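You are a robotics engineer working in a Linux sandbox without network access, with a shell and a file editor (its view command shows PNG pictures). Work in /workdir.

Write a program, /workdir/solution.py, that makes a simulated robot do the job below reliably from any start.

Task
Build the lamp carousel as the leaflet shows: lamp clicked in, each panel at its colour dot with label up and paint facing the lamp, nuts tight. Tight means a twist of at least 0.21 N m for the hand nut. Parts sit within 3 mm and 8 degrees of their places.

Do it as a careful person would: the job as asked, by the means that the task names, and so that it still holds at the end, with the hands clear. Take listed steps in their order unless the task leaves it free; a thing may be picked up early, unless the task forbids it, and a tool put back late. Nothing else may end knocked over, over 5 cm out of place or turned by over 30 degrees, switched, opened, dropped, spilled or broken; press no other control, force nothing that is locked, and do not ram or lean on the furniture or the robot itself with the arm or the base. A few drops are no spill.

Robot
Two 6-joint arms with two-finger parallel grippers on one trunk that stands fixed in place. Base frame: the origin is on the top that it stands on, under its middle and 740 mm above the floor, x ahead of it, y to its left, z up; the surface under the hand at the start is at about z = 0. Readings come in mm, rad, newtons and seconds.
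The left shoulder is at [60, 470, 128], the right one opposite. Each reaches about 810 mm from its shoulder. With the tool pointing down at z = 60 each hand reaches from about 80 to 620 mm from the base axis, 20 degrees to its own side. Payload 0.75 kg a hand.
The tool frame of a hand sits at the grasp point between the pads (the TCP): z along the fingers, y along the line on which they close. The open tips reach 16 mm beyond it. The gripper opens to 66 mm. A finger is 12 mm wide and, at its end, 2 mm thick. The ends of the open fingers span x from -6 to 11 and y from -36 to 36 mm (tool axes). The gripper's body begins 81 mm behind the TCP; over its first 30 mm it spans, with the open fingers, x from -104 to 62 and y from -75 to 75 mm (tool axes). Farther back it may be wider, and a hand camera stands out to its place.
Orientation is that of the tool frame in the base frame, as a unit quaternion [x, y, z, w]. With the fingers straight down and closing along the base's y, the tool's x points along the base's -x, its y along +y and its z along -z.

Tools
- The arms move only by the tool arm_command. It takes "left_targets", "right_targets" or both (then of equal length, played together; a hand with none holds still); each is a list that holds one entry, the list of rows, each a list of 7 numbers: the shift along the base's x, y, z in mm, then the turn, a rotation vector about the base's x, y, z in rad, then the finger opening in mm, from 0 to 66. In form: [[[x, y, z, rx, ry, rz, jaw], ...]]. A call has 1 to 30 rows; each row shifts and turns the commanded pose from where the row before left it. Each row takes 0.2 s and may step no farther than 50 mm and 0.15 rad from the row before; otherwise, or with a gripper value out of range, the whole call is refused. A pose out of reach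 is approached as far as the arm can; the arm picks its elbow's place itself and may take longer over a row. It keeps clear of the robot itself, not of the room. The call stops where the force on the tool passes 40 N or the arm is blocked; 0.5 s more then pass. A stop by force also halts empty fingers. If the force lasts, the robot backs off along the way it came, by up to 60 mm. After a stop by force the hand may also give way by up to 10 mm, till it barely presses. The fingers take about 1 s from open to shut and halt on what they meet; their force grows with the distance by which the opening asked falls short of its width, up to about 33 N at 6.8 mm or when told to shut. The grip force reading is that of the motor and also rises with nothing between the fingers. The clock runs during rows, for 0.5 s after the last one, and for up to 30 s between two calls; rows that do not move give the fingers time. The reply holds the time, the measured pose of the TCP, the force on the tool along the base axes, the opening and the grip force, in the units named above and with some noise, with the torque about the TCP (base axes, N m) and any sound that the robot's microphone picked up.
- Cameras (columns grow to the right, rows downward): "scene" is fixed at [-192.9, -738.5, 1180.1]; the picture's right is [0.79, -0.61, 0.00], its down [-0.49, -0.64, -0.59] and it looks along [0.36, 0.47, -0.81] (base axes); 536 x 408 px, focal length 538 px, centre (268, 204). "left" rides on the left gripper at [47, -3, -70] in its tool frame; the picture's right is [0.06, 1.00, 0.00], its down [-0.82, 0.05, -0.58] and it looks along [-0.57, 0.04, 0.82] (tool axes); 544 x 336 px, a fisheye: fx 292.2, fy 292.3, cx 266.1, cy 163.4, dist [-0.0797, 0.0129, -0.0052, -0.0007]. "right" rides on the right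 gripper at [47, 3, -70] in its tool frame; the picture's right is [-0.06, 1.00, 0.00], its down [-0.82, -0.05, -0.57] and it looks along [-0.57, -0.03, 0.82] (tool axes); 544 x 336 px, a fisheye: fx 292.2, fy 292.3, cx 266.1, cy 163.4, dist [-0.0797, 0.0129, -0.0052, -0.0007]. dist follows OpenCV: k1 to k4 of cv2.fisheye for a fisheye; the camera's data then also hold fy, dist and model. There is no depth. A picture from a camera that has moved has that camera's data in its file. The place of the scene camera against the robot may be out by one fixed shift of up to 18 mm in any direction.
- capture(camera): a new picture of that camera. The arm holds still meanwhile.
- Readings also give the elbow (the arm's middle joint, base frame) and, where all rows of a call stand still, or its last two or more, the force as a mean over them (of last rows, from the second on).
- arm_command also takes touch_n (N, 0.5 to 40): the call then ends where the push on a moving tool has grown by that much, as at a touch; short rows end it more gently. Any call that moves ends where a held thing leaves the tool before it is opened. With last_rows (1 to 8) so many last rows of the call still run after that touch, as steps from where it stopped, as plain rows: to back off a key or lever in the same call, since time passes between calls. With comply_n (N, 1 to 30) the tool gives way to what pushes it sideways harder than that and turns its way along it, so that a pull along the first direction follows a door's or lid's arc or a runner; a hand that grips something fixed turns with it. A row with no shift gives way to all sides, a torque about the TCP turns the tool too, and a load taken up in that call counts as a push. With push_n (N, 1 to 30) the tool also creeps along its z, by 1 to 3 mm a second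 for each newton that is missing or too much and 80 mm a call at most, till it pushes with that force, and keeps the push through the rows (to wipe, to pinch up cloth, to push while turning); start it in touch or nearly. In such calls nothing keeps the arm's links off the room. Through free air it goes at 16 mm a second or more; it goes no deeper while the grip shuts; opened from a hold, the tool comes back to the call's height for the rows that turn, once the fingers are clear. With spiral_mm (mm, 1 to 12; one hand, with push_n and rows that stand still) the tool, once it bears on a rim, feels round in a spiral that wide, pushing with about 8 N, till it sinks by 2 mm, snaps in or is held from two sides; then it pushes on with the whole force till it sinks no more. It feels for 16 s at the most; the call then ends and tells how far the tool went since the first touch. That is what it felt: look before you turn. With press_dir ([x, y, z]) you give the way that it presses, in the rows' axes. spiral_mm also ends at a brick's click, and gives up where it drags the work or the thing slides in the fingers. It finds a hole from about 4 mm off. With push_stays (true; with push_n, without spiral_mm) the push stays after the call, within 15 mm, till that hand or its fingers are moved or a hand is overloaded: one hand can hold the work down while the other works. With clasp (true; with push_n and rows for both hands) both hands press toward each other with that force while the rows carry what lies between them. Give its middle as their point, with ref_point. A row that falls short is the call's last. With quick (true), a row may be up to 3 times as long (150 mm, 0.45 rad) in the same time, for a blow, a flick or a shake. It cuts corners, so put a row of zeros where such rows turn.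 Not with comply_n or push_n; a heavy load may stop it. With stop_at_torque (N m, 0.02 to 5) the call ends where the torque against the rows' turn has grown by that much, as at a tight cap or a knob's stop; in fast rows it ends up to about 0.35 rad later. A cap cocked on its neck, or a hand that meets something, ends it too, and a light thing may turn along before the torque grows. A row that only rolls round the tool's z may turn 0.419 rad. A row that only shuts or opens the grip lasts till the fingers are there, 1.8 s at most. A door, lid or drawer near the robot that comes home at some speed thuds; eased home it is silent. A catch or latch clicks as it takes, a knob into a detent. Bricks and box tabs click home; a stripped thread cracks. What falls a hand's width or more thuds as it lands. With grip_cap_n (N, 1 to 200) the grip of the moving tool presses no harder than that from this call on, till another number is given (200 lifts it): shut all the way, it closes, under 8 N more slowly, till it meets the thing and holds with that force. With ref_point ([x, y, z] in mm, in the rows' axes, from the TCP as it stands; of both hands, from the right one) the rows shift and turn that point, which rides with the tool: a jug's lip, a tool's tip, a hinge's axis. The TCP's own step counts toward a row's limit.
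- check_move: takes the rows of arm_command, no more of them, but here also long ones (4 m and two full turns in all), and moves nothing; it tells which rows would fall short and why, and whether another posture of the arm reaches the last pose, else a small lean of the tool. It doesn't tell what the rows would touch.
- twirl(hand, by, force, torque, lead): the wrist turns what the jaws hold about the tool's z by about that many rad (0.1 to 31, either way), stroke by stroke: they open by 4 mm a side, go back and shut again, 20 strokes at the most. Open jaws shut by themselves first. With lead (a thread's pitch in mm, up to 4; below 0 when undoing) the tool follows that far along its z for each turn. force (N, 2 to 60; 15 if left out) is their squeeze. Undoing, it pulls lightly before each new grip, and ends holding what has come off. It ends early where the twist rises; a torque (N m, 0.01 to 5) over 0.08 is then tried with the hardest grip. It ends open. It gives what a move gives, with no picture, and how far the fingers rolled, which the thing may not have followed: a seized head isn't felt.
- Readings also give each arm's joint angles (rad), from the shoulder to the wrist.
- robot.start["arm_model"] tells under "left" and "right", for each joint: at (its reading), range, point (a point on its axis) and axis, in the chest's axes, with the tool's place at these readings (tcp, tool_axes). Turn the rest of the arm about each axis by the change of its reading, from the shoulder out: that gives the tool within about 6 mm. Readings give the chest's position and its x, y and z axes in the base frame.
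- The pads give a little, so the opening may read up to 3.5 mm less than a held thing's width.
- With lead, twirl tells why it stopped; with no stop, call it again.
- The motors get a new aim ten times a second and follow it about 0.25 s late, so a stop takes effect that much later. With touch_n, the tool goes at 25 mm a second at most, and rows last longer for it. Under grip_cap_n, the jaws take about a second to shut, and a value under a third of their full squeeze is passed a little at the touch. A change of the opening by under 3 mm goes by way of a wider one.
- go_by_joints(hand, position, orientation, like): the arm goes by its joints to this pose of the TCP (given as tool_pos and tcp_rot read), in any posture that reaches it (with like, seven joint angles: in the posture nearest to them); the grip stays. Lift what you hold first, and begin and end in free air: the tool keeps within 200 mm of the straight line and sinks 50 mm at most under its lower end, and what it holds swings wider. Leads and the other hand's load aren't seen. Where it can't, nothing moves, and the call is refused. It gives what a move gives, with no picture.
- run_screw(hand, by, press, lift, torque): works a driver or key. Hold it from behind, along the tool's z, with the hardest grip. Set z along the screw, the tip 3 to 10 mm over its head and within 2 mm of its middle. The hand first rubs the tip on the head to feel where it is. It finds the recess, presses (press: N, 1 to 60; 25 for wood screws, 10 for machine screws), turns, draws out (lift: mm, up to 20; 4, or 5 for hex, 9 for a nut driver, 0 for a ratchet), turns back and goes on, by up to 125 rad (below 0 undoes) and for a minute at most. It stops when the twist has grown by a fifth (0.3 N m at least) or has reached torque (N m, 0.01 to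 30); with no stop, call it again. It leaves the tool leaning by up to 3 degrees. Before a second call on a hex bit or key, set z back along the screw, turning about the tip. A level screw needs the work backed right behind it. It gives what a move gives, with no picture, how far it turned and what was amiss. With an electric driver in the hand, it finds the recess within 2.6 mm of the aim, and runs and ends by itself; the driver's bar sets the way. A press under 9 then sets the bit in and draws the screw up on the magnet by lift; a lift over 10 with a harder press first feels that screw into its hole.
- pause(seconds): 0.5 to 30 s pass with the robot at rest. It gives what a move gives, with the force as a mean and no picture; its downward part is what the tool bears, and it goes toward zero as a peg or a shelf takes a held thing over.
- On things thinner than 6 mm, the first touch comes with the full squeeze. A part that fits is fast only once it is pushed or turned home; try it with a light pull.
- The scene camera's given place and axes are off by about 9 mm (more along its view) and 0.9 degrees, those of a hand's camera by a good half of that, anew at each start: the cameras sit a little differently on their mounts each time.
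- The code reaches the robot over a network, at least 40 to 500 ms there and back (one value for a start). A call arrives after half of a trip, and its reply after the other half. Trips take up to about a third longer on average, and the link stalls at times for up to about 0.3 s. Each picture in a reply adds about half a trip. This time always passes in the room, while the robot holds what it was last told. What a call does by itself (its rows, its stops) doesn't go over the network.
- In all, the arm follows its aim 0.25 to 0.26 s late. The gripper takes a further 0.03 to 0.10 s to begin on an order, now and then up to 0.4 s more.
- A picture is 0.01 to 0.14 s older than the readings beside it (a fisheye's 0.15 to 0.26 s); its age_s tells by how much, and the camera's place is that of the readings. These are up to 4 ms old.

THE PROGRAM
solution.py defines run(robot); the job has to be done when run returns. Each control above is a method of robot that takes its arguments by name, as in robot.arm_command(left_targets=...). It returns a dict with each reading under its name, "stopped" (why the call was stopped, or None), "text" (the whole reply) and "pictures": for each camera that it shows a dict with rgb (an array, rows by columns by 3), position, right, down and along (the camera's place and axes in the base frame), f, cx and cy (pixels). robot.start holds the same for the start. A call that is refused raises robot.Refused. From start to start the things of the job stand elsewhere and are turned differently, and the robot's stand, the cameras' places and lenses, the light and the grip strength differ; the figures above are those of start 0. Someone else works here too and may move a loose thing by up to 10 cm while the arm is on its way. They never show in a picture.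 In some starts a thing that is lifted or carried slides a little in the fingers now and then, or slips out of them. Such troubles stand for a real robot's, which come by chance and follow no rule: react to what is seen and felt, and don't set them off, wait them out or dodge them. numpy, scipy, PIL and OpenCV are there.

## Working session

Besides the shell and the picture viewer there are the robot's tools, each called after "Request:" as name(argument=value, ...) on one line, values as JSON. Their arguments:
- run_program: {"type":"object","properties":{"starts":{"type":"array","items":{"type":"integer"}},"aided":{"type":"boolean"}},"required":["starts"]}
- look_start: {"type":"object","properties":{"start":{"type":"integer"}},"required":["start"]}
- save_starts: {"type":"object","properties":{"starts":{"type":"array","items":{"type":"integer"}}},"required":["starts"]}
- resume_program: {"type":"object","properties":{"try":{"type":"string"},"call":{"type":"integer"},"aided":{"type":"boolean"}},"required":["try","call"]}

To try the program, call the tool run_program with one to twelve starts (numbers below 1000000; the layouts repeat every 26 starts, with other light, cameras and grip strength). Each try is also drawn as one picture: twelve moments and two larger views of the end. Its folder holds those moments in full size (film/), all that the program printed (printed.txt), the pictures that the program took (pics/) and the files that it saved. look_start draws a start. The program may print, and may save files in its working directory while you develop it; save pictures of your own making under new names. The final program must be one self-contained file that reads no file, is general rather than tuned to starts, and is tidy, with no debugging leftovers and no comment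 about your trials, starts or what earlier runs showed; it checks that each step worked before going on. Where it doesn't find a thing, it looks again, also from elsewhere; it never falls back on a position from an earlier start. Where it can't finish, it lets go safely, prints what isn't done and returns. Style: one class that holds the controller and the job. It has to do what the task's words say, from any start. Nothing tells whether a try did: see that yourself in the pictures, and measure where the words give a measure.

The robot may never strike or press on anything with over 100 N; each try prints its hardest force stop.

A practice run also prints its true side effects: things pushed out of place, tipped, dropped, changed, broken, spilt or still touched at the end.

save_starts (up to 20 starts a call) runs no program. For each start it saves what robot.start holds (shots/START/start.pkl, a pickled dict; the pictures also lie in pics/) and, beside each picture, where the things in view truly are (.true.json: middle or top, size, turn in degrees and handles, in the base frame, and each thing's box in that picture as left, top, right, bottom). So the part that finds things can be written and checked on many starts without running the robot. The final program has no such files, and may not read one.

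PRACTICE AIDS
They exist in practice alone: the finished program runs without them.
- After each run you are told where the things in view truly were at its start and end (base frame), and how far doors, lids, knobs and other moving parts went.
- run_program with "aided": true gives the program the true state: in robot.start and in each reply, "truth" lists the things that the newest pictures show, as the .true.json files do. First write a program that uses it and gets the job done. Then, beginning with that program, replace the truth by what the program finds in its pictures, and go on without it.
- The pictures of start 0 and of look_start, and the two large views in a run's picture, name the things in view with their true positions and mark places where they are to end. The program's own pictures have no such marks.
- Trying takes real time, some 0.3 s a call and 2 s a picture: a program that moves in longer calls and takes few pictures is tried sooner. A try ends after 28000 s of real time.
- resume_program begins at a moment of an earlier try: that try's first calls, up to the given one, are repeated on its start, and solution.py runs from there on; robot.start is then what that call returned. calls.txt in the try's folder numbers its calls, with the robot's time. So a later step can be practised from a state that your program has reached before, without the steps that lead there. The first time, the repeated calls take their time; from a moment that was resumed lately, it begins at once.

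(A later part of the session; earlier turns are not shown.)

```bash
cd /workdir && ls && ls src tools tmp bak && wc -l src/* && df -h . | tail -1
```

```text
bak
pics
runs
shots
solution.py
src
start0
tmp
tools
bak:
src_0
src_1
src_10
src_11
src_12
src_13
src_14
src_15
src_2
src_3
src_4
src_5
src_6
src_7
src_8
src_9

src:
a_geom.py
b_vision.py
c_parts.py
d_core.py
e_hands.py
f_survey.py
g_fallen.py
g_job.py
x_dev.py

tmp:
a.py
ba.py
cal.py
cols.pk
common.py
cov.py
d0.txt
d1.txt
dead.pkl
dry.txt
e.py
f0.txt
f1.txt
f2.txt
fall.py
feas.py
fing.py
fr.pk
fr.py
fr2.py
fr3.py
fr4.py
fr5.py
fr6.py
fr7.py
hunt.py
j.py
j_dropper.py
j_drops.py
j_plain.py
j_ring.py
j_tip.py
job.py
lean.py
lean2.py
lean3.py
lean_117.pkl
lean_118.pkl
lean_119.pkl
lean_120.pkl
lean_121.pkl
lean_122.pkl
lean_123.pkl
lean_124.pkl
lean_125.pkl
lean_126.pkl
lean_127.pkl
lean_128.pkl
m.png
m2.png
mk.sh
model.py
model2.py
nf.py
o1
o1.txt
o2
o2.txt
pan.py
poses.py
prof.py
r6.py
s1.py
s10.py
s11.py
s12.py
s13.py
s2.pkl
s2.py
s3.py
s4.py
s5.py
s6.py
s7.py
s8.py
s9.py
slip.py
stance_031.pkl
stance_032.pkl
sv.sh
t.out
t.py
t1.txt
t2.py
t3.py
t4.py
v.py

tools:
basem.py
build.py
crop.py
drops.py
dry.py
ed.py
ef.py
ev.py
exlib.py
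final.py
geo.py
kin.py
layouts.py
lint.py
mont.py
nut.py
plot.py
rect.py
rp.py
seg.py
sol.py
st.py
summ.py
sv.py
tr.py
wrap.py
   284 src/a_geom.py
   223 src/b_vision.py
   268 src/c_parts.py
   408 src/d_core.py
   477 src/e_hands.py
   235 src/f_survey.py
   277 src/g_fallen.py
   227 src/g_job.py
   127 src/x_dev.py
  2526 total
/dev/vda        252G   47G   36G  57% /
```

```bash
cd /workdir && cat tools/build.py tools/lint.py tools/wrap.py tools/ed.py tmp/mk.sh tmp/j_plain.py
```

```text
import sys,glob,re
# usage: build.py -> final solution.py ; build.py devjob.py -> dev solution.py ; build.py lib -> tools/sol.py only
src=''.join(open(f).read() for f in sorted(glob.glob('/workdir/src/[a-m]_*.py')))
open('/workdir/tools/sol.py','w').write(src+open('/workdir/src/x_dev.py').read())
final=''.join(l for l in src.splitlines(True) if not re.match(r'\s*(if self\.unseen: )?self\.(note|real)\(',l))
assert 'self.note' not in final and 'self.real(' not in final
compile(final,'final','exec')
open('/workdir/tools/final.py','w').write(final)
if len(sys.argv)==1: open('/workdir/solution.py','w').write(final)
elif sys.argv[1]!='lib':
    open('/workdir/solution.py','w').write('import os\nos.environ["OMP_NUM_THREADS"]=os.environ["OPENBLAS_NUM_THREADS"]="1"\n'+src+open('/workdir/src/x_dev.py').read()+open(sys.argv[1]).read())
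import ast,re,collections
s=open('/workdir/tools/final.py').read(); t=ast.parse(s)
words=collections.Counter(re.findall(r'\w+',re.sub(r'(?s)""".*?"""|#[^\n]*','',s)))
for n in ast.walk(t):
    if isinstance(n,ast.FunctionDef):
        if words[n.name]<2 and n.name not in('run','__init__'): print('unused def',n.name)
        st={x.id for x in ast.walk(n) if isinstance(x,ast.Name) and isinstance(x.ctx,ast.Store)}|{a.arg for a in n.args.args+n.args.kwonlyargs}
        ld={x.id for x in ast.walk(n) if isinstance(x,ast.Name) and isinstance(x.ctx,ast.Load)}
        for v in st-ld-{'_'}: print('unused var',n.name,v)
ld={x.id for x in ast.walk(t) if isinstance(x,ast.Name) and isinstance(x.ctx,ast.Load)}
for n in t.body:
    if isinstance(n,ast.Assign):
        for x in ast.walk(n):
            if isinstance(x,ast.Name) and isinstance(x.ctx,ast.Store) and x.id not in ld: print('unused const',x.id)
import builtins
defs={x.id for x in ast.walk(t) if isinstance(x,ast.Name) and isinstance(x.ctx,ast.Store)}|{x.name for x in ast.walk(t) if isinstance(x,(ast.FunctionDef,ast.ClassDef,ast.ExceptHandler))}|{x.arg for x in ast.walk(t) if isinstance(x,ast.arg)}|{(x.asname or x.name) for x in ast.walk(t) if isinstance(x,ast.alias)}
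print('undefined',ld-defs-set(dir(builtins)))
L=s.splitlines(); print(len(L),'lines; >140:',sum(len(l)>140 for l in L),'>130:',sum(len(l)>130 for l in L),'>120:',sum(len(l)>120 for l in L))
import sys,io,tokenize,ast,re,glob
W=120
def sig(s):
    t=ast.parse(s)
    return ast.dump(t)
def once(src,skip):
    L=src.splitlines(True); toks=list(tokenize.generate_tokens(io.StringIO(src).readline))
    stack=[]; cands={}; prev=None; lam=0
    for t in toks:
        row=t.start[0]
        if t.type in (tokenize.NL,tokenize.NEWLINE,tokenize.INDENT,tokenize.DEDENT,tokenize.COMMENT,tokenize.ENDMARKER): prev=None; continue
        if prev is not None and stack and prev.end[0]==row and len(L[row-1].rstrip())>W and not re.search(r'self\.(note|real)\(',L[row-1]):
            spaced=prev.end[1]<t.start[1] and L[row-1][t.end[1]]==' '
            cost=None
            if prev.string==',' and prev.type==tokenize.OP and t.string not in ')]}' and not stack[-1][2]: cost=1
            elif t.string=='for' and t.type==tokenize.NAME: cost=0
            elif t.string in('if','else','and','or') and t.type==tokenize.NAME: cost=1.2
            elif t.type==tokenize.OP and t.string in('+','-','&','|') and spaced: cost=1.6
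            elif t.type==tokenize.OP and t.string in('*','@','/') and spaced: cost=2
            if cost is not None: cands.setdefault(row,[]).append((len(stack),cost,t.start[1],stack[-1][1]+1))
        if t.type==tokenize.OP and t.string in '([{': stack.append([row,t.start[1],False])
        elif t.type==tokenize.OP and t.string in ')]}': stack.pop()
        elif stack and t.type==tokenize.NAME and t.string in('for','in'): stack[-1][2]=t.string=='for'
        prev=t
    for row in sorted(cands,reverse=True):
        line=L[row-1].rstrip('\n'); best=None
        for depth,cost,col,ind in cands[row]:
            a,b=line[:col].rstrip(),' '*ind+line[col:]
            if len(a)>W or len(b)>W or ind>76: continue
            tail=len(b.strip())
            score=depth*2.5+cost+0.012*(W-len(a))+(1.2 if tail<14 else 0)+0.02*max(0,ind-50)
            if best is None or score<best[0]: best=(score,a,b)
        if best: L[row-1]=best[1]+'\n'+best[2]+'\n'; print(best[1]+'\n'+best[2]) if '-v' in sys.argv else None
    return ''.join(L)
files=sorted(glob.glob('/workdir/src/[a-m]_*.py')); MARK='#@@FILE\n'
src=MARK.join(open(f).read() for f in files); new=once(src,None)
assert sig(src)==sig(new)
if '-w' in sys.argv:
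    for f,s in zip(files,new.split(MARK)): open(f,'w').write(s)
print('---- left')
for l in new.splitlines():
    if len(l)>W and not re.search(r'self\.(note|real)\(',l): print(l)
A,B,C,D,E_,F,G,XD=['/workdir/src/'+f for f in 'a_geom.py b_vision.py c_parts.py d_core.py e_hands.py f_survey.py g_job.py x_dev.py'.split()]
def sub(path,a,b,n=1):
    s=open(path).read(); assert s.count(a)==n,(path,a,s.count(a)); open(path,'w').write(s.replace(a,b))
def between(path,a,b,new):
    s=open(path).read(); assert s.count(a)==1,(path,a,s.count(a)); i=s.index(a); j=s.index(b,i) if b else len(s); open(path,'w').write(s[:i]+new+s[j:])
GF='/workdir/src/g_fallen.py'
cd /workdir; cat tmp/common.py tmp/j.py > tmp/job.py; python3 tools/build.py tmp/job.py; python3 -c "import ast;ast.parse(open('solution.py').read())"; date
def run(robot):
    dev_run(robot, lambda b: b.work())
```

```bash
cd /workdir && cat src/a_geom.py src/b_vision.py
```

```text
"""Builds the lamp carousel with both arms, guided by the two hand cameras.

Every thing, each hand and each camera has a pose in one tree, and one Kalman filter holds the errors of all of them
together with the errors of the arms. Pictures correct the filter by matching the edges of known shapes. Lengths are
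in mm, angles in rad, and a pose is a 4 x 4 matrix.
"""
from contextlib import suppress
from functools import lru_cache
from itertools import product
from types import SimpleNamespace as Record

import cv2
import numpy as np
from scipy.optimize import linear_sum_assignment
from scipy.spatial.transform import Rotation

X, Y, Z = np.eye(3)
DEG = np.pi / 180


# ---------------------------------------------------------------- poses

def pose(rotation=np.eye(3), place=(0, 0, 0)):
    rotation, place = np.asarray(rotation), np.asarray(place)
    out = np.zeros(np.broadcast_shapes(rotation.shape[:-2], place.shape[:-1]) + (4, 4))
    out[..., :3, :3], out[..., :3, 3], out[..., 3, 3] = rotation, place, 1
    return out


def shift(*place):
    return pose(place=np.stack(np.broadcast_arrays(*place), -1))


def spin(axis, angle):
    out = np.zeros(np.shape(angle) + (4, 4)) + np.eye(4)
    i, j = (axis + 1) % 3, (axis + 2) % 3
    out[..., i, i] = out[..., j, j] = np.cos(angle)
    out[..., j, i], out[..., i, j] = np.sin(angle), -np.sin(angle)
    return out


def inverse(frame):
    back = np.swapaxes(frame[..., :3, :3], -1, -2)
    return pose(back, -(back @ frame[..., :3, 3:])[..., 0])


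def apply(frame, points):
    return np.asarray(points) @ np.swapaxes(frame[..., :3, :3], -1, -2) + (
        frame[..., None, :3, 3] if np.ndim(points) > 1 else frame[..., :3, 3])


def from_twist(twist):
    return pose(Rotation.from_rotvec(twist[3:]).as_matrix(), twist[:3])


def to_twist(frame):
    return np.r_[frame[:3, 3], Rotation.from_matrix(frame[:3, :3]).as_rotvec()]


def adjoint(frame):
    """Carries a twist from the axes of a frame to those of its parent."""
    turn = frame[:3, :3]
    return np.block([[turn, np.cross(frame[:3, 3], turn.T).T], [np.zeros((3, 3)), turn]])


def spread(*sigmas):
    return np.diag(np.square(sigmas))


def length(vectors):
    return np.sqrt(np.einsum("...i,...i", vectors, vectors))


def unit(vectors):
    return vectors / np.maximum(length(vectors), 1e-9)[..., None]


def heading(vector):
    return np.arctan2(vector[..., 1], vector[..., 0])


def wrapped(angle, period=2 * np.pi):
    return (angle + period / 2) % period - period / 2


def pointing(yaw, lean):
    """A tool that points down, leaning out towards yaw, with its camera on the side that it leans from."""
    return spin(2, yaw) @ spin(1, np.pi - lean)


# ---------------------------------------------------------------- the arms

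SHOULDER = {"left": np.array([60, 470, 128.]), "right": np.array([60, -470, 128.])}
UPPER_ARM, FOREARM, WRIST_TO_TOOL = np.array([59.55, 0, 300]), np.array([0, 0, 300.]), 199.7
JOINT_AXES = (2, 1, 1, 2, 1, 2)
JOINT_LOW = np.array([-2.9, -1.75, 0.3, -2.95, 0.3, -2.95])
JOINT_HIGH = np.array([2.9, 1.17, 2.95, 2.95, 2.13, 2.95])
# The errors of an arm: its stand, joint zeros, two links, and a rest that changes with the posture.
STAND, ZEROS, LINK2, LINK3, DRIFT = slice(0, 6), slice(6, 12), slice(12, 15), slice(15, 18), slice(18, 24)
ARM_SIGMA = np.repeat([3.2, 0.004, 0.005, 0.031, 2.0, 1.0, 0.7, 0.003], 3)
MOUNT_SIGMA = (3, 3, 5.5, 0.006, 0.006, 0.006)
MASSES = {3: 0.88, 4: 0.96, 7: 0.5}
SOFTNESS = np.array([0, 24, 24, 84, 54, 0]) * 1e-6
FRICTION = np.array([4.9, 4.0, 4.4, 0.9, 1.2, 4.8]) * 1e-3
LOAD_FRICTION = np.array([0, 11, 7.6, 32, 11, 0]) * 1e-6


def chain(side, joints, errors=np.zeros(24)):
    """The frames of an arm: its stand, its six joints and its tool."""
    angles = joints + errors[ZEROS]
    links = {2: UPPER_ARM + errors[LINK2], 3: FOREARM + errors[LINK3]}
    frames = [pose(place=SHOULDER[side]) @ from_twist(errors[STAND])]
    for k, axis in enumerate(JOINT_AXES):
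        joint = spin(axis, angles[..., k])
        joint[..., :3, 3] = links.get(k, 0)
        frames.append(frames[-1] @ joint)
    return frames + [frames[-1] @ (shift(0, 0, WRIST_TO_TOOL) @ from_twist(errors[DRIFT]))]


def joint_twists(frames):
    return np.array([np.r_[np.cross(f[:3, 3], f[:3, a]), f[:3, a]] for f, a in zip(frames[1:], JOINT_AXES)]).T


def solve_joints(side, tool):
    """The joint angles for a tool pose, and how much farther the arm could stretch."""
    wrist = tool[..., :3, 3] - WRIST_TO_TOOL * tool[..., :3, 2] - SHOULDER[side]
    upper, fore, knee = length(UPPER_ARM), length(FOREARM), np.arctan2(UPPER_ARM[0], UPPER_ARM[2])
    span, swing = length(wrist), heading(wrist)
    bend = np.arccos(np.clip((span ** 2 - upper ** 2 - fore ** 2) / (2 * upper * fore), -1, 1))
    lift = np.arctan2(length(wrist[..., :2]), wrist[..., 2]) - np.arctan2(fore * np.sin(bend), upper + fore * np.cos(bend))
    rest = spin(1, -lift - bend) @ spin(2, -swing) @ tool
    joints = (swing, lift - knee, bend + knee, heading(rest[..., :3, 2]), np.arccos(np.clip(rest[..., 2, 2], -1, 1)),
              np.arctan2(rest[..., 2, 1], -rest[..., 2, 0]))
    return np.stack(joints, -1), upper + fore - span


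def within_reach(side, tool):
    """A tool pose, drawn back to the shoulder if the arm would have to stretch fully for it."""
    outward = unit(tool[:3, 3] - WRIST_TO_TOOL * tool[:3, 2] - SHOULDER[side])
    return pose(place=outward * min(0, solve_joints(side, tool)[1] - 2)) @ tool


def trailing(side, joints):
    """How far the command has to lead each joint against the arm's weight, and by how much more against its friction."""
    frames, load = chain(side, joints), np.zeros(np.shape(joints))
    for k, axis in enumerate(JOINT_AXES):
        for link, mass in MASSES.items():
            lever = frames[link][..., :3, 3] - frames[k + 1][..., :3, 3]
            load[..., k] += (link > k + 1) * mass * (np.cross(lever, Z) * frames[k + 1][..., :3, axis]).sum(-1)
    return SOFTNESS * load, FRICTION + LOAD_FRICTION * abs(load)


# ---------------------------------------------------------------- solids

def box(x, y, z):
    """A box between the given limits along each axis."""
    limits = np.array([x, y, z], float)
    return Record(frame=pose(place=limits.mean(1)), half=abs(np.diff(limits)[:, 0]) / 2, round=False)


def drum(radius, bottom, top):
    return Record(frame=shift(0, 0, (bottom + top) / 2), half=np.array([radius, radius, (top - bottom) / 2]), round=True)


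def placed(frame, solids):
    return [Record(frame=frame @ solid.frame, half=solid.half, round=solid.round) for solid in solids]


def copies(frames, solid):
    return [placed(frame, [solid])[0] for frame in frames]


def distance_to(solid, points):
    near = abs((points - solid.frame[:3, 3]) @ solid.frame[:3, :3])
    if solid.round:
        near[:, 0], near[:, 1] = np.hypot(near[:, 0], near[:, 1]), -1e3
    near -= solid.half
    return length(np.maximum(near, 0)) + np.minimum(near.max(1), 0)


def clearance(centres, radii, solids, enough=30):
    """For each set of balls, the least gap to the solids and to the table."""
    points = centres.reshape(-1, 3)
    reach = np.broadcast_to(radii, centres.shape[:-1]).ravel()
    gaps = np.minimum(points[:, 2] - reach, enough)
    low, high = (points - (reach + enough)[:, None]).T.copy(), (points + (reach + enough)[:, None]).T.copy()
    for solid in solids:
        middle, size = solid.frame[:3, 3], abs(solid.frame[:3, :3]) @ solid.half
        near = np.flatnonzero(low[2] < middle[2] + size[2])
        for k in (1, 0):
            near = near[(low[k, near] < middle[k] + size[k]) & (high[k, near] > middle[k] - size[k])]
        gaps[near] = np.minimum(gaps[near], distance_to(solid, points[near]) - reach[near])
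    return gaps.reshape(centres.shape[:-1]).min(-1)


def sight(eye, points, solids, grow=0.0):
    """How far the eye sees towards each point before a solid is in the way."""
    out, ways = np.full(len(points), np.inf), unit(points - eye).T
    for solid in solids:
        start, rays = (eye - solid.frame[:3, 3]) @ solid.frame[:3, :3], solid.frame[:3, :3].T @ ways + 1e-9
        half = solid.half + grow
        middle, depth = -start[:, None] / rays, abs(half[:, None] / rays)
        enter, leave = (middle - depth).max(0), (middle + depth).min(0)
        if solid.round:
            a, b = rays[0] ** 2 + rays[1] ** 2, start[:2] @ rays[:2]
            root = np.sqrt(np.maximum(b * b - a * (start[:2] @ start[:2] - half[0] ** 2), 0))
            enter, leave = np.maximum(enter, (-b - root) / a), np.minimum(leave, (-b + root) / a)
        out = np.where((enter < leave) & (leave > 0) & (enter < out), enter, out)
    return out


def hidden(eye, points, solids, grow=0.0):
    return sight(eye, points, solids, grow) < length(points - eye) - 0.8 - 2 * max(grow, 0)


def balls(solids, largest=18):
    """Rows of x, y, z and radius that fill the solids."""
    out = []
    for solid in solids:
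        radius = min(solid.half.min(), solid.half[0] if solid.round and solid.half[0] < solid.half[2] else largest)
        room = solid.half - radius
        steps = [np.linspace(-r, r, 1 + int(np.ceil(2 * r / max(radius, 9)))) for r in room]
        points = np.array(list(product(*steps)))
        if solid.round:
            points[:, :2] *= np.minimum(1, room[0] / np.maximum(length(points[:, :2]), 1e-9))[:, None]
        out.append(np.c_[apply(solid.frame, points), np.full(len(points), radius)])
    return np.vstack(out)


def surface_points(solids, rng, count=60):
    """Points on the skin of some solids, the normals there, and a third as many points a little way off."""
    def gap(points):
        return np.min([distance_to(solid, points) for solid in solids], 0)

    filling = balls(solids)
    cloud = rng.uniform((filling[:, :3] - filling[:, 3:]).min(0) - 14, (filling[:, :3] + filling[:, 3:]).max(0) + 14, (40000, 3))
    skin = cloud[abs(gap(cloud) + 0.6) < 0.6][:count]
    normals = unit(np.stack([gap(skin + 0.1 * axis) - gap(skin - 0.1 * axis) for axis in np.eye(3)], 1))
    return skin, normals, cloud[gap(cloud) > 9][:count // 3]


def climb(score, frames, pivots, rng):
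    """Nudges many poses towards a higher score, keeping ever fewer. Returns the best three that lie apart."""
    scores = score(frames)
    for step, keep in zip(np.geomspace(25, 3, 60), np.geomspace(400, 20, 60).astype(int)):
        order = np.argsort(-scores)[:800]
        places = frames[order, :3, 3]
        crowd = np.tril(length(places[:, None] - places) < 20, -1).sum(1)
        frames = frames[order[np.argsort(0.004 * crowd - scores[order])[:keep]]]
        nudges = rng.normal(size=(keep * 6, 6)) * rng.uniform(0, 1, (keep * 6, 6)) ** 2 * step * np.repeat([1, 1.2 / length(pivots).max()], 3)
        nudges[::6], about = 0, pose(place=rng.choice(pivots, keep * 6))
        tries = np.repeat(frames, 6, 0) @ about @ pose(Rotation.from_rotvec(nudges[:, 3:]).as_matrix(), nudges[:, :3]) @ inverse(about)
        scores = score(tries).reshape(keep, 6)
        frames, scores = tries[6 * np.arange(keep) + scores.argmax(1)], scores.max(1)
    frames = frames[np.argsort(-scores)]
    return frames[~np.tril(length(frames[:, None, :3, 3] - frames[:, :3, 3]) < 12, -1).any(1)][:3]


def hand_solids(opening):
    """The body of a gripper, in its tool frame."""
    wide = opening / 2 + 45
    return [box((-36, 34), (-wide, wide), (-84, -43)), box((-35, 35), (-80, 80), (-113, -79)),
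            box((30, 66), (-22, 22), (-100, -60)), box((-117, -30), (-40, 40), (-157, -80)), drum(42, -245, -105)]


def finger_solids(opening):
    return [box((-2 - 0.37 * up, 8 + 0.25 * up), (side * opening / 2, side * (opening / 2 + 2 + 0.44 * up)), (16 - up, 31 - up))
            for side in (-1, 1) for up in (15, 30, 45, 60)]


def finger_balls(opening):
    """Points on the outside of the two wedge-shaped fingers."""
    out = []
    for side, up in product((-1, 1), (0, 5, 10, 16, 23, 31, 40, 50)):
        xs = np.linspace(-2 - 0.37 * up, 8 + 0.25 * up, 3 + up // 14)
        ys = np.linspace(0.1 * up, 2 + 0.44 * up, 2 + up // 20)
        out += [(x, side * (opening / 2 + y), 16 - up, 0) for x, y in product(xs, ys)]
    return np.array(out)


def hand_gaps(tools, opening, solids, fingers=True):
    """The least gap between a hand at each of these poses and the solids, with no table."""
    own, aloft = np.vstack([balls(hand_solids(opening))] + [finger_balls(opening)] * fingers), shift(0, 0, 1000)
    return clearance(apply(aloft @ tools, own[:, :3]), own[:, 3], placed(aloft, solids))


# ---------------------------------------------------------------- pictures

# A cue is a mix of red, green and blue that is higher on a thing than beside it. An edge names two, and either may show.
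CUES = {"light": lambda r, g, b: (r + g + b) / 3, "dark": lambda r, g, b: -(r + g + b) / 3, "warm": lambda r, g, b: 0.7 * (r - b),
        "blue": lambda r, g, b: b - (r + g) / 2, "red": lambda r, g, b: 0.7 * (r - g), "not mat": lambda r, g, b: r - 2 * g + b,
        "glassy": lambda r, g, b: -6 * np.hypot(r - g + 25, b - g - 22), "vivid": lambda *rgb: np.ptp(rgb, 0),
        "dull": lambda *rgb: -np.ptp(rgb, 0)}
EITHER = ("light", "dark")
# A tint is a colour against the mat's, in logarithms: lightness, red against green, blue against green.
MAT, GREY = np.array([136., 168., 146.]), np.array([0.18, 0.11])
TINTS = {"mat": ((-0.5, 0.15), (-0.05, 0.06), (-0.04, 0.03)), "black": ((-3, -0.45), (0.08, 0.25), (0.02, 0.18)),
         "white": ((-0.05, 1), (0.14, 0.3), (0, 0.16)), "glassy": ((-0.35, -0.08), (-0.08, 0.06), (0.07, 0.16)),
         "amber": ((-0.9, -0.2), (0.15, 0.6), (-0.9, -0.22)), "blue": ((-1.1, -0.35), (-0.4, -0.1), (0.45, 0.8)),
         "red": ((-0.6, 0), (0.8, 1.5), (0, 0.25)), "pale": ((-0.45, 1), (0.09, 0.32), (-0.03, 0.2))}
HUES = {"yellow": -78, "blue": 117, "orange": -44, "green": -147, "purple": 60, "red": -4}


def edge_points(points, along, outward, cue):
    """Rows of a point, the way of its edge, the way off the thing, and two cues."""
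    cues = [list(CUES).index(name) for name in ((cue, cue) if isinstance(cue, str) else cue)]
    return np.hstack([np.broadcast_to(part, (len(points), np.shape(part)[-1])) for part in (points, along, outward, cues)])


def line(start, end, outward, cue, count, trim=0.06):
    start, way = np.array(start, float), np.subtract(end, start)
    return edge_points(start + np.linspace(trim, 1 - trim, count)[:, None] * way, unit(way), np.array(outward), cue)


def rim(radius, height, cue, count, centre=(0, 0)):
    """A level circle with the thing inside it, or with a negative radius the edge of a hole."""
    outward = spin(2, np.arange(count) * 2 * np.pi / count)[:, :3, 0]
    return edge_points(np.r_[centre, height] + radius * outward, np.cross(Z, outward), outward, cue)


def facing(edges, eye):
    """Which of the edges have their outward side turned to the eye."""
    return ((eye - edges[:, :3]) * edges[:, 6:9]).sum(1) > 0


def flanks(eye, radius, bottom, top, cue, count):
    """The two sides of an upright cylinder's outline."""
    if length(eye[:2]) < 1.05 * radius:
        return np.zeros((0, 11))
    turn = np.arccos(radius / length(eye[:2]))
    ways = [spin(2, heading(eye) + side * turn)[:3, 0] for side in (-1, 1)]
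    return np.vstack([line(radius * way + bottom * Z, radius * way + top * Z, way, cue, count) for way in ways])


def end_arc(eye, radius, height, up, cue, count):
    """The part of a cylinder's top (up = 1) or bottom (up = -1) rim that belongs to its outline."""
    edges = rim(radius, height, cue, count)
    edges = edges[facing(edges, eye) != (up * (eye[2] - height) > 0)]
    edges[:, 6:9] += up * Z
    return edges


def drum_outline(eye, radius, bottom, top, cue, around, along):
    return np.vstack([flanks(eye, radius, bottom, top, cue, along), end_arc(eye, radius, top, 1, cue, around),
                      end_arc(eye, radius, bottom, -1, cue, around)])


def box_outline(eye, solid, cue, spacing, creases=False):
    local, axes, out = apply(inverse(solid.frame), eye), np.eye(3), []
    for k, a, b in product(range(3), (-1, 1), (-1, 1)):
        i, j = (k + 1) % 3, (k + 2) % 3
        if 0 < int(a * local[i] > solid.half[i]) + (b * local[j] > solid.half[j]) < 2 + creases:
            outward, along = a * axes[i] + b * axes[j], axes[k] * solid.half[k]
            middle, count = outward * solid.half, int(2 * solid.half[k] / spacing) + 2
            out.append(line(middle - along, middle + along, outward, cue, count, 0.6 / count))
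    return moved(solid.frame, np.vstack(out + [np.zeros((0, 11))]))


def moved(frame, edges):
    turn = frame[:3, :3].T
    return np.hstack([apply(frame, edges[:, :3]), edges[:, 3:6] @ turn, edges[:, 6:9] @ turn, edges[:, 9:]])


def project(lens, points):
    """Pixels of points that are given in a fisheye camera's frame."""
    aside = np.maximum(np.hypot(points[..., 0], points[..., 1]), 1e-9)
    angle = np.arctan2(aside, points[..., 2])
    scale = angle * np.polyval([*lens["dist"][::-1], 1], np.minimum(angle, 1.3) ** 2) / aside
    return points[..., :2] * scale[..., None] * (lens["f"], lens["fy"]) + (lens["cx"], lens["cy"])


def pixel_rays(lens, pixels):
    aside = (pixels - (lens["cx"], lens["cy"])) / (lens["f"], lens["fy"]) + 1e-9
    angle = length(aside)
    for _ in range(3):
        angle = length(aside) / np.polyval([*lens["dist"][::-1], 1], angle ** 2)
    return np.c_[unit(aside) * np.sin(angle)[:, None], np.cos(angle)]


def mat_colour(rgb, otherwise):
    red, green, blue = rgb.transpose(2, 0, 1).astype(float)
    mat = rgb[(green > 1.12 * red) & (green < 1.45 * red) & (green > 1.02 * blue) & (green < 1.35 * blue) & (green > 80)]
    return np.median(mat, 0) if len(mat) > 4000 else otherwise


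def tints_of(rgb):
    red, green, blue = (np.log((rgb[..., k] / float(MAT[k]) + 0.08) / 1.08) for k in range(3))
    return np.array([(red + green + blue) / 3, red - green, blue - green])


def likeness(tints, name):
    return np.exp(-sum(((tint - np.clip(tint, *limits)) / soft) ** 2 for tint, limits, soft in zip(tints, TINTS[name], (0.1, 0.04, 0.03))))


def paint_likeness(tints, name):
    colour = np.stack(tints[1:], -1) - GREY
    miss = wrapped(heading(colour) - HUES.get(name.split()[0], 0) * DEG)
    return np.exp(-(miss / 0.4) ** 4) * np.clip((length(colour) - 0.25) / 0.12, 0, 1)


def develop(picture, mat):
    """A picture, balanced on the mat's colour, and the part of it that is of use."""
    rgb = cv2.GaussianBlur((picture["rgb"] * MAT / mat).astype(np.float32), (0, 0), 0.6)
    rows, columns = np.indices(rgb.shape[:2])
    free = np.hypot(columns - picture["cx"], rows - picture["cy"]) < 278
    free[:3] = free[-3:] = free[:, :3] = free[:, -3:] = False
    return Record(lens=picture, rgb=rgb, free=free)


def sample(image, pixels):
    return cv2.remap(image, pixels.astype(np.float32), None, cv2.INTER_LINEAR, borderMode=cv2.BORDER_REPLICATE)


def gradient(plane, blur):
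    soft = cv2.GaussianBlur(plane, (0, 0), blur) * (blur / 50)
    return np.dstack([cv2.Sobel(soft, -1, 1, 0), cv2.Sobel(soft, -1, 0, 1)]).view(np.complex64)[..., 0]


def in_view(shot, pixels):
    column, row = (np.clip(pixels[..., k] + 0.5, 0, size - 1).astype(int) for k, size in enumerate(shot.free.shape[::-1]))
    return shot.free[row, column]


def edge_geometry(shot, edges, frame):
    """The pixels of edge points, their outward normals there, and how the pixels move with a twist of the thing."""
    points = apply(frame, edges[:, :3])
    pixels = project(shot.lens, points)
    slope = np.stack([(project(shot.lens, points + 0.05 * axis) - pixels) / 0.05 for axis in frame[:3, :3].T], -1)
    along = unit((slope @ edges[:, 3:6, None])[..., 0])
    normals = along[:, ::-1] * (1, -1)
    normals *= np.where(((slope @ edges[:, 6:9, None])[..., 0] * normals).sum(1) < 0, -1, 1)[:, None]
    return pixels, normals, np.concatenate([slope, np.cross(edges[:, None, :3], slope)], 2)


def edge_offsets(shot, edges, pixels, normals, reach):
    """How far along its normal the best edge lies from each point, and how strong it is."""
    steps = np.arange(-reach - 1, reach + 1.1, 0.5)
    spots = pixels[:, None] + steps[:, None] * normals[:, None]
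    colours = sum(sample(shot.rgb, spots + aside * normals[:, None, ::-1] * (1, -1)) for aside in (-1, 0, 1)) / 3
    profiles, each = np.array([cue(*cv2.split(colours)) for cue in CUES.values()]), np.arange(len(edges))
    profiles = profiles[edges[:, 9:].T.astype(int), each]
    fall, steps = (profiles[..., :-2] - profiles[..., 2:]).max(0), steps[1:-1]
    peaks = (fall[:, 1:-1] >= fall[:, 2:]) & (fall[:, 1:-1] > fall[:, :-2])
    worth = peaks * np.sqrt(np.maximum(fall[:, 1:-1], 0)) * np.exp(-0.5 * (steps[1:-1] / reach) ** 2)
    best = worth.argmax(1) + 1
    before, peak, after = (fall[each, best + k] for k in (-1, 0, 1))
    offsets = steps[best] + np.clip(0.25 * (before - after) / np.minimum(before - 2 * peak + after, -1e-6), -0.5, 0.5)
    return offsets, np.clip((peak - 2.5) / 5, 0, 1) * (worth.max(1) > 0)


def rough_matches(shot, edges, frame, prior, rng):
    """A few likely twists of a thing, found by trying many that the prior allows."""
    edges = edges[np.unique(np.linspace(0, len(edges) - 1, 130).astype(int))]
    pixels, normals, slope = edge_geometry(shot, edges, frame)
    root = np.linalg.cholesky(prior)
    slope = (slope @ root).reshape(-1, 6)
    metric = slope.T @ slope / len(edges)
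    scatter = np.sqrt(np.trace(metric))
    if scatter < 1:
        return [np.zeros(6)]
    height, width = shot.free.shape
    used, cues = np.unique(edges[:, 9:].T.astype(int), return_inverse=True)
    planes = [list(CUES.values())[cue](*cv2.split(shot.rgb)) for cue in used]
    gradients = {blur: np.array([gradient(plane, blur) for plane in planes]) for blur in (2.2, 1.0)}
    inward = -(normals[:, 0] - 1j * normals[:, 1]).astype(np.complex64)
    tries = rng.normal(size=(int(np.clip(25 * scatter ** 2, 400, 5000)), 6)) * 1.3
    stages = ((2.2, 3.0), (2.2, 2.0), (2.2, 1.2), (1.0, 0.8), (1.0, 0.5), (1.0, 0))
    for blur, step in stages[0 if scatter > 4 else 2:]:
        column, row = (np.clip(pixels[:, k] + 0.5 + tries @ slope[k::2].T, 0, size - 1).astype(int) for k, size in enumerate((width, height)))
        answer = np.maximum(*[(gradients[blur][cue, row, column] * inward).real for cue in cues.reshape(2, -1)])
        score = 60 * (answer / (1 + abs(answer)) * shot.free[row, column]).mean(1) - 0.5 * (tries ** 2).sum(1)
        tries, kept = tries[np.argsort(-score)], []
        while len(tries) and len(kept) < (12 if step > 1 else 4):
            kept.append(tries[0])
            apart = tries - tries[0]
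            tries = tries[(apart @ metric * apart).sum(1) > max(step, 1.3) ** 2]
        if step:
            jitter = np.linalg.cholesky(np.linalg.inv(metric / step ** 2 + 3 * np.eye(6)))
            tries = np.vstack([kept, np.repeat(kept, 600 // len(kept), 0) + rng.normal(size=(600 // len(kept) * len(kept), 6)) @ jitter.T * 0.7])
    return [root @ twist for twist in kept[:3]]


def edge_news(slope, normals, weight, offsets):
    """What offsets of edge points tell about a twist. Blur and light shift whole outlines, which is allowed for."""
    angle = heading(normals)
    bias = np.c_[1.5 + 0 * angle, 0.25 * np.stack([wave(k * angle) for wave in (np.cos, np.sin) for k in (1, 2)], 1)]
    both = np.c_[(normals[:, None] @ slope)[:, 0], offsets, bias]
    sums = both.T @ (both * weight[:, None]) * min(1, 6 / np.sqrt(len(both))) / 0.35 ** 2
    taken = np.linalg.solve(sums[7:, 7:] + np.eye(5), sums[7:, :7])
    sums = sums[:7, :7] - sums[:7, 7:] @ taken
    return sums[:6, :6], sums[:6, 6], both[:, :7] - bias @ taken


def fine_match(shot, edges, frame, prior, twist, reaches):
    """The twist that lays the edges best on the picture, what the picture says about it, and the share that fits."""
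    belief = np.linalg.inv(prior)
    for reach in reaches:
        pixels, normals, slope = edge_geometry(shot, edges, frame @ from_twist(twist))
        offsets, strength = edge_offsets(shot, edges, pixels, normals, reach)
        strength, miss = strength * in_view(shot, pixels), offsets
        for _ in range(3):
            news, pull, rest = edge_news(slope, normals, strength / (1 + (miss / (0.4 * reach)) ** 2) ** 2, offsets)
            step = np.linalg.solve(news + belief, pull - belief @ twist)
            miss = rest @ np.r_[-step, 1]
        twist = twist + step
    fits, surprise = strength * np.exp(-(miss / 1.1) ** 4), twist @ belief @ twist
    return Record(twist=twist, news=news, fits=fits, share=fits.mean(), surprise=surprise, score=60 * fits.mean() - 0.5 * surprise)
```

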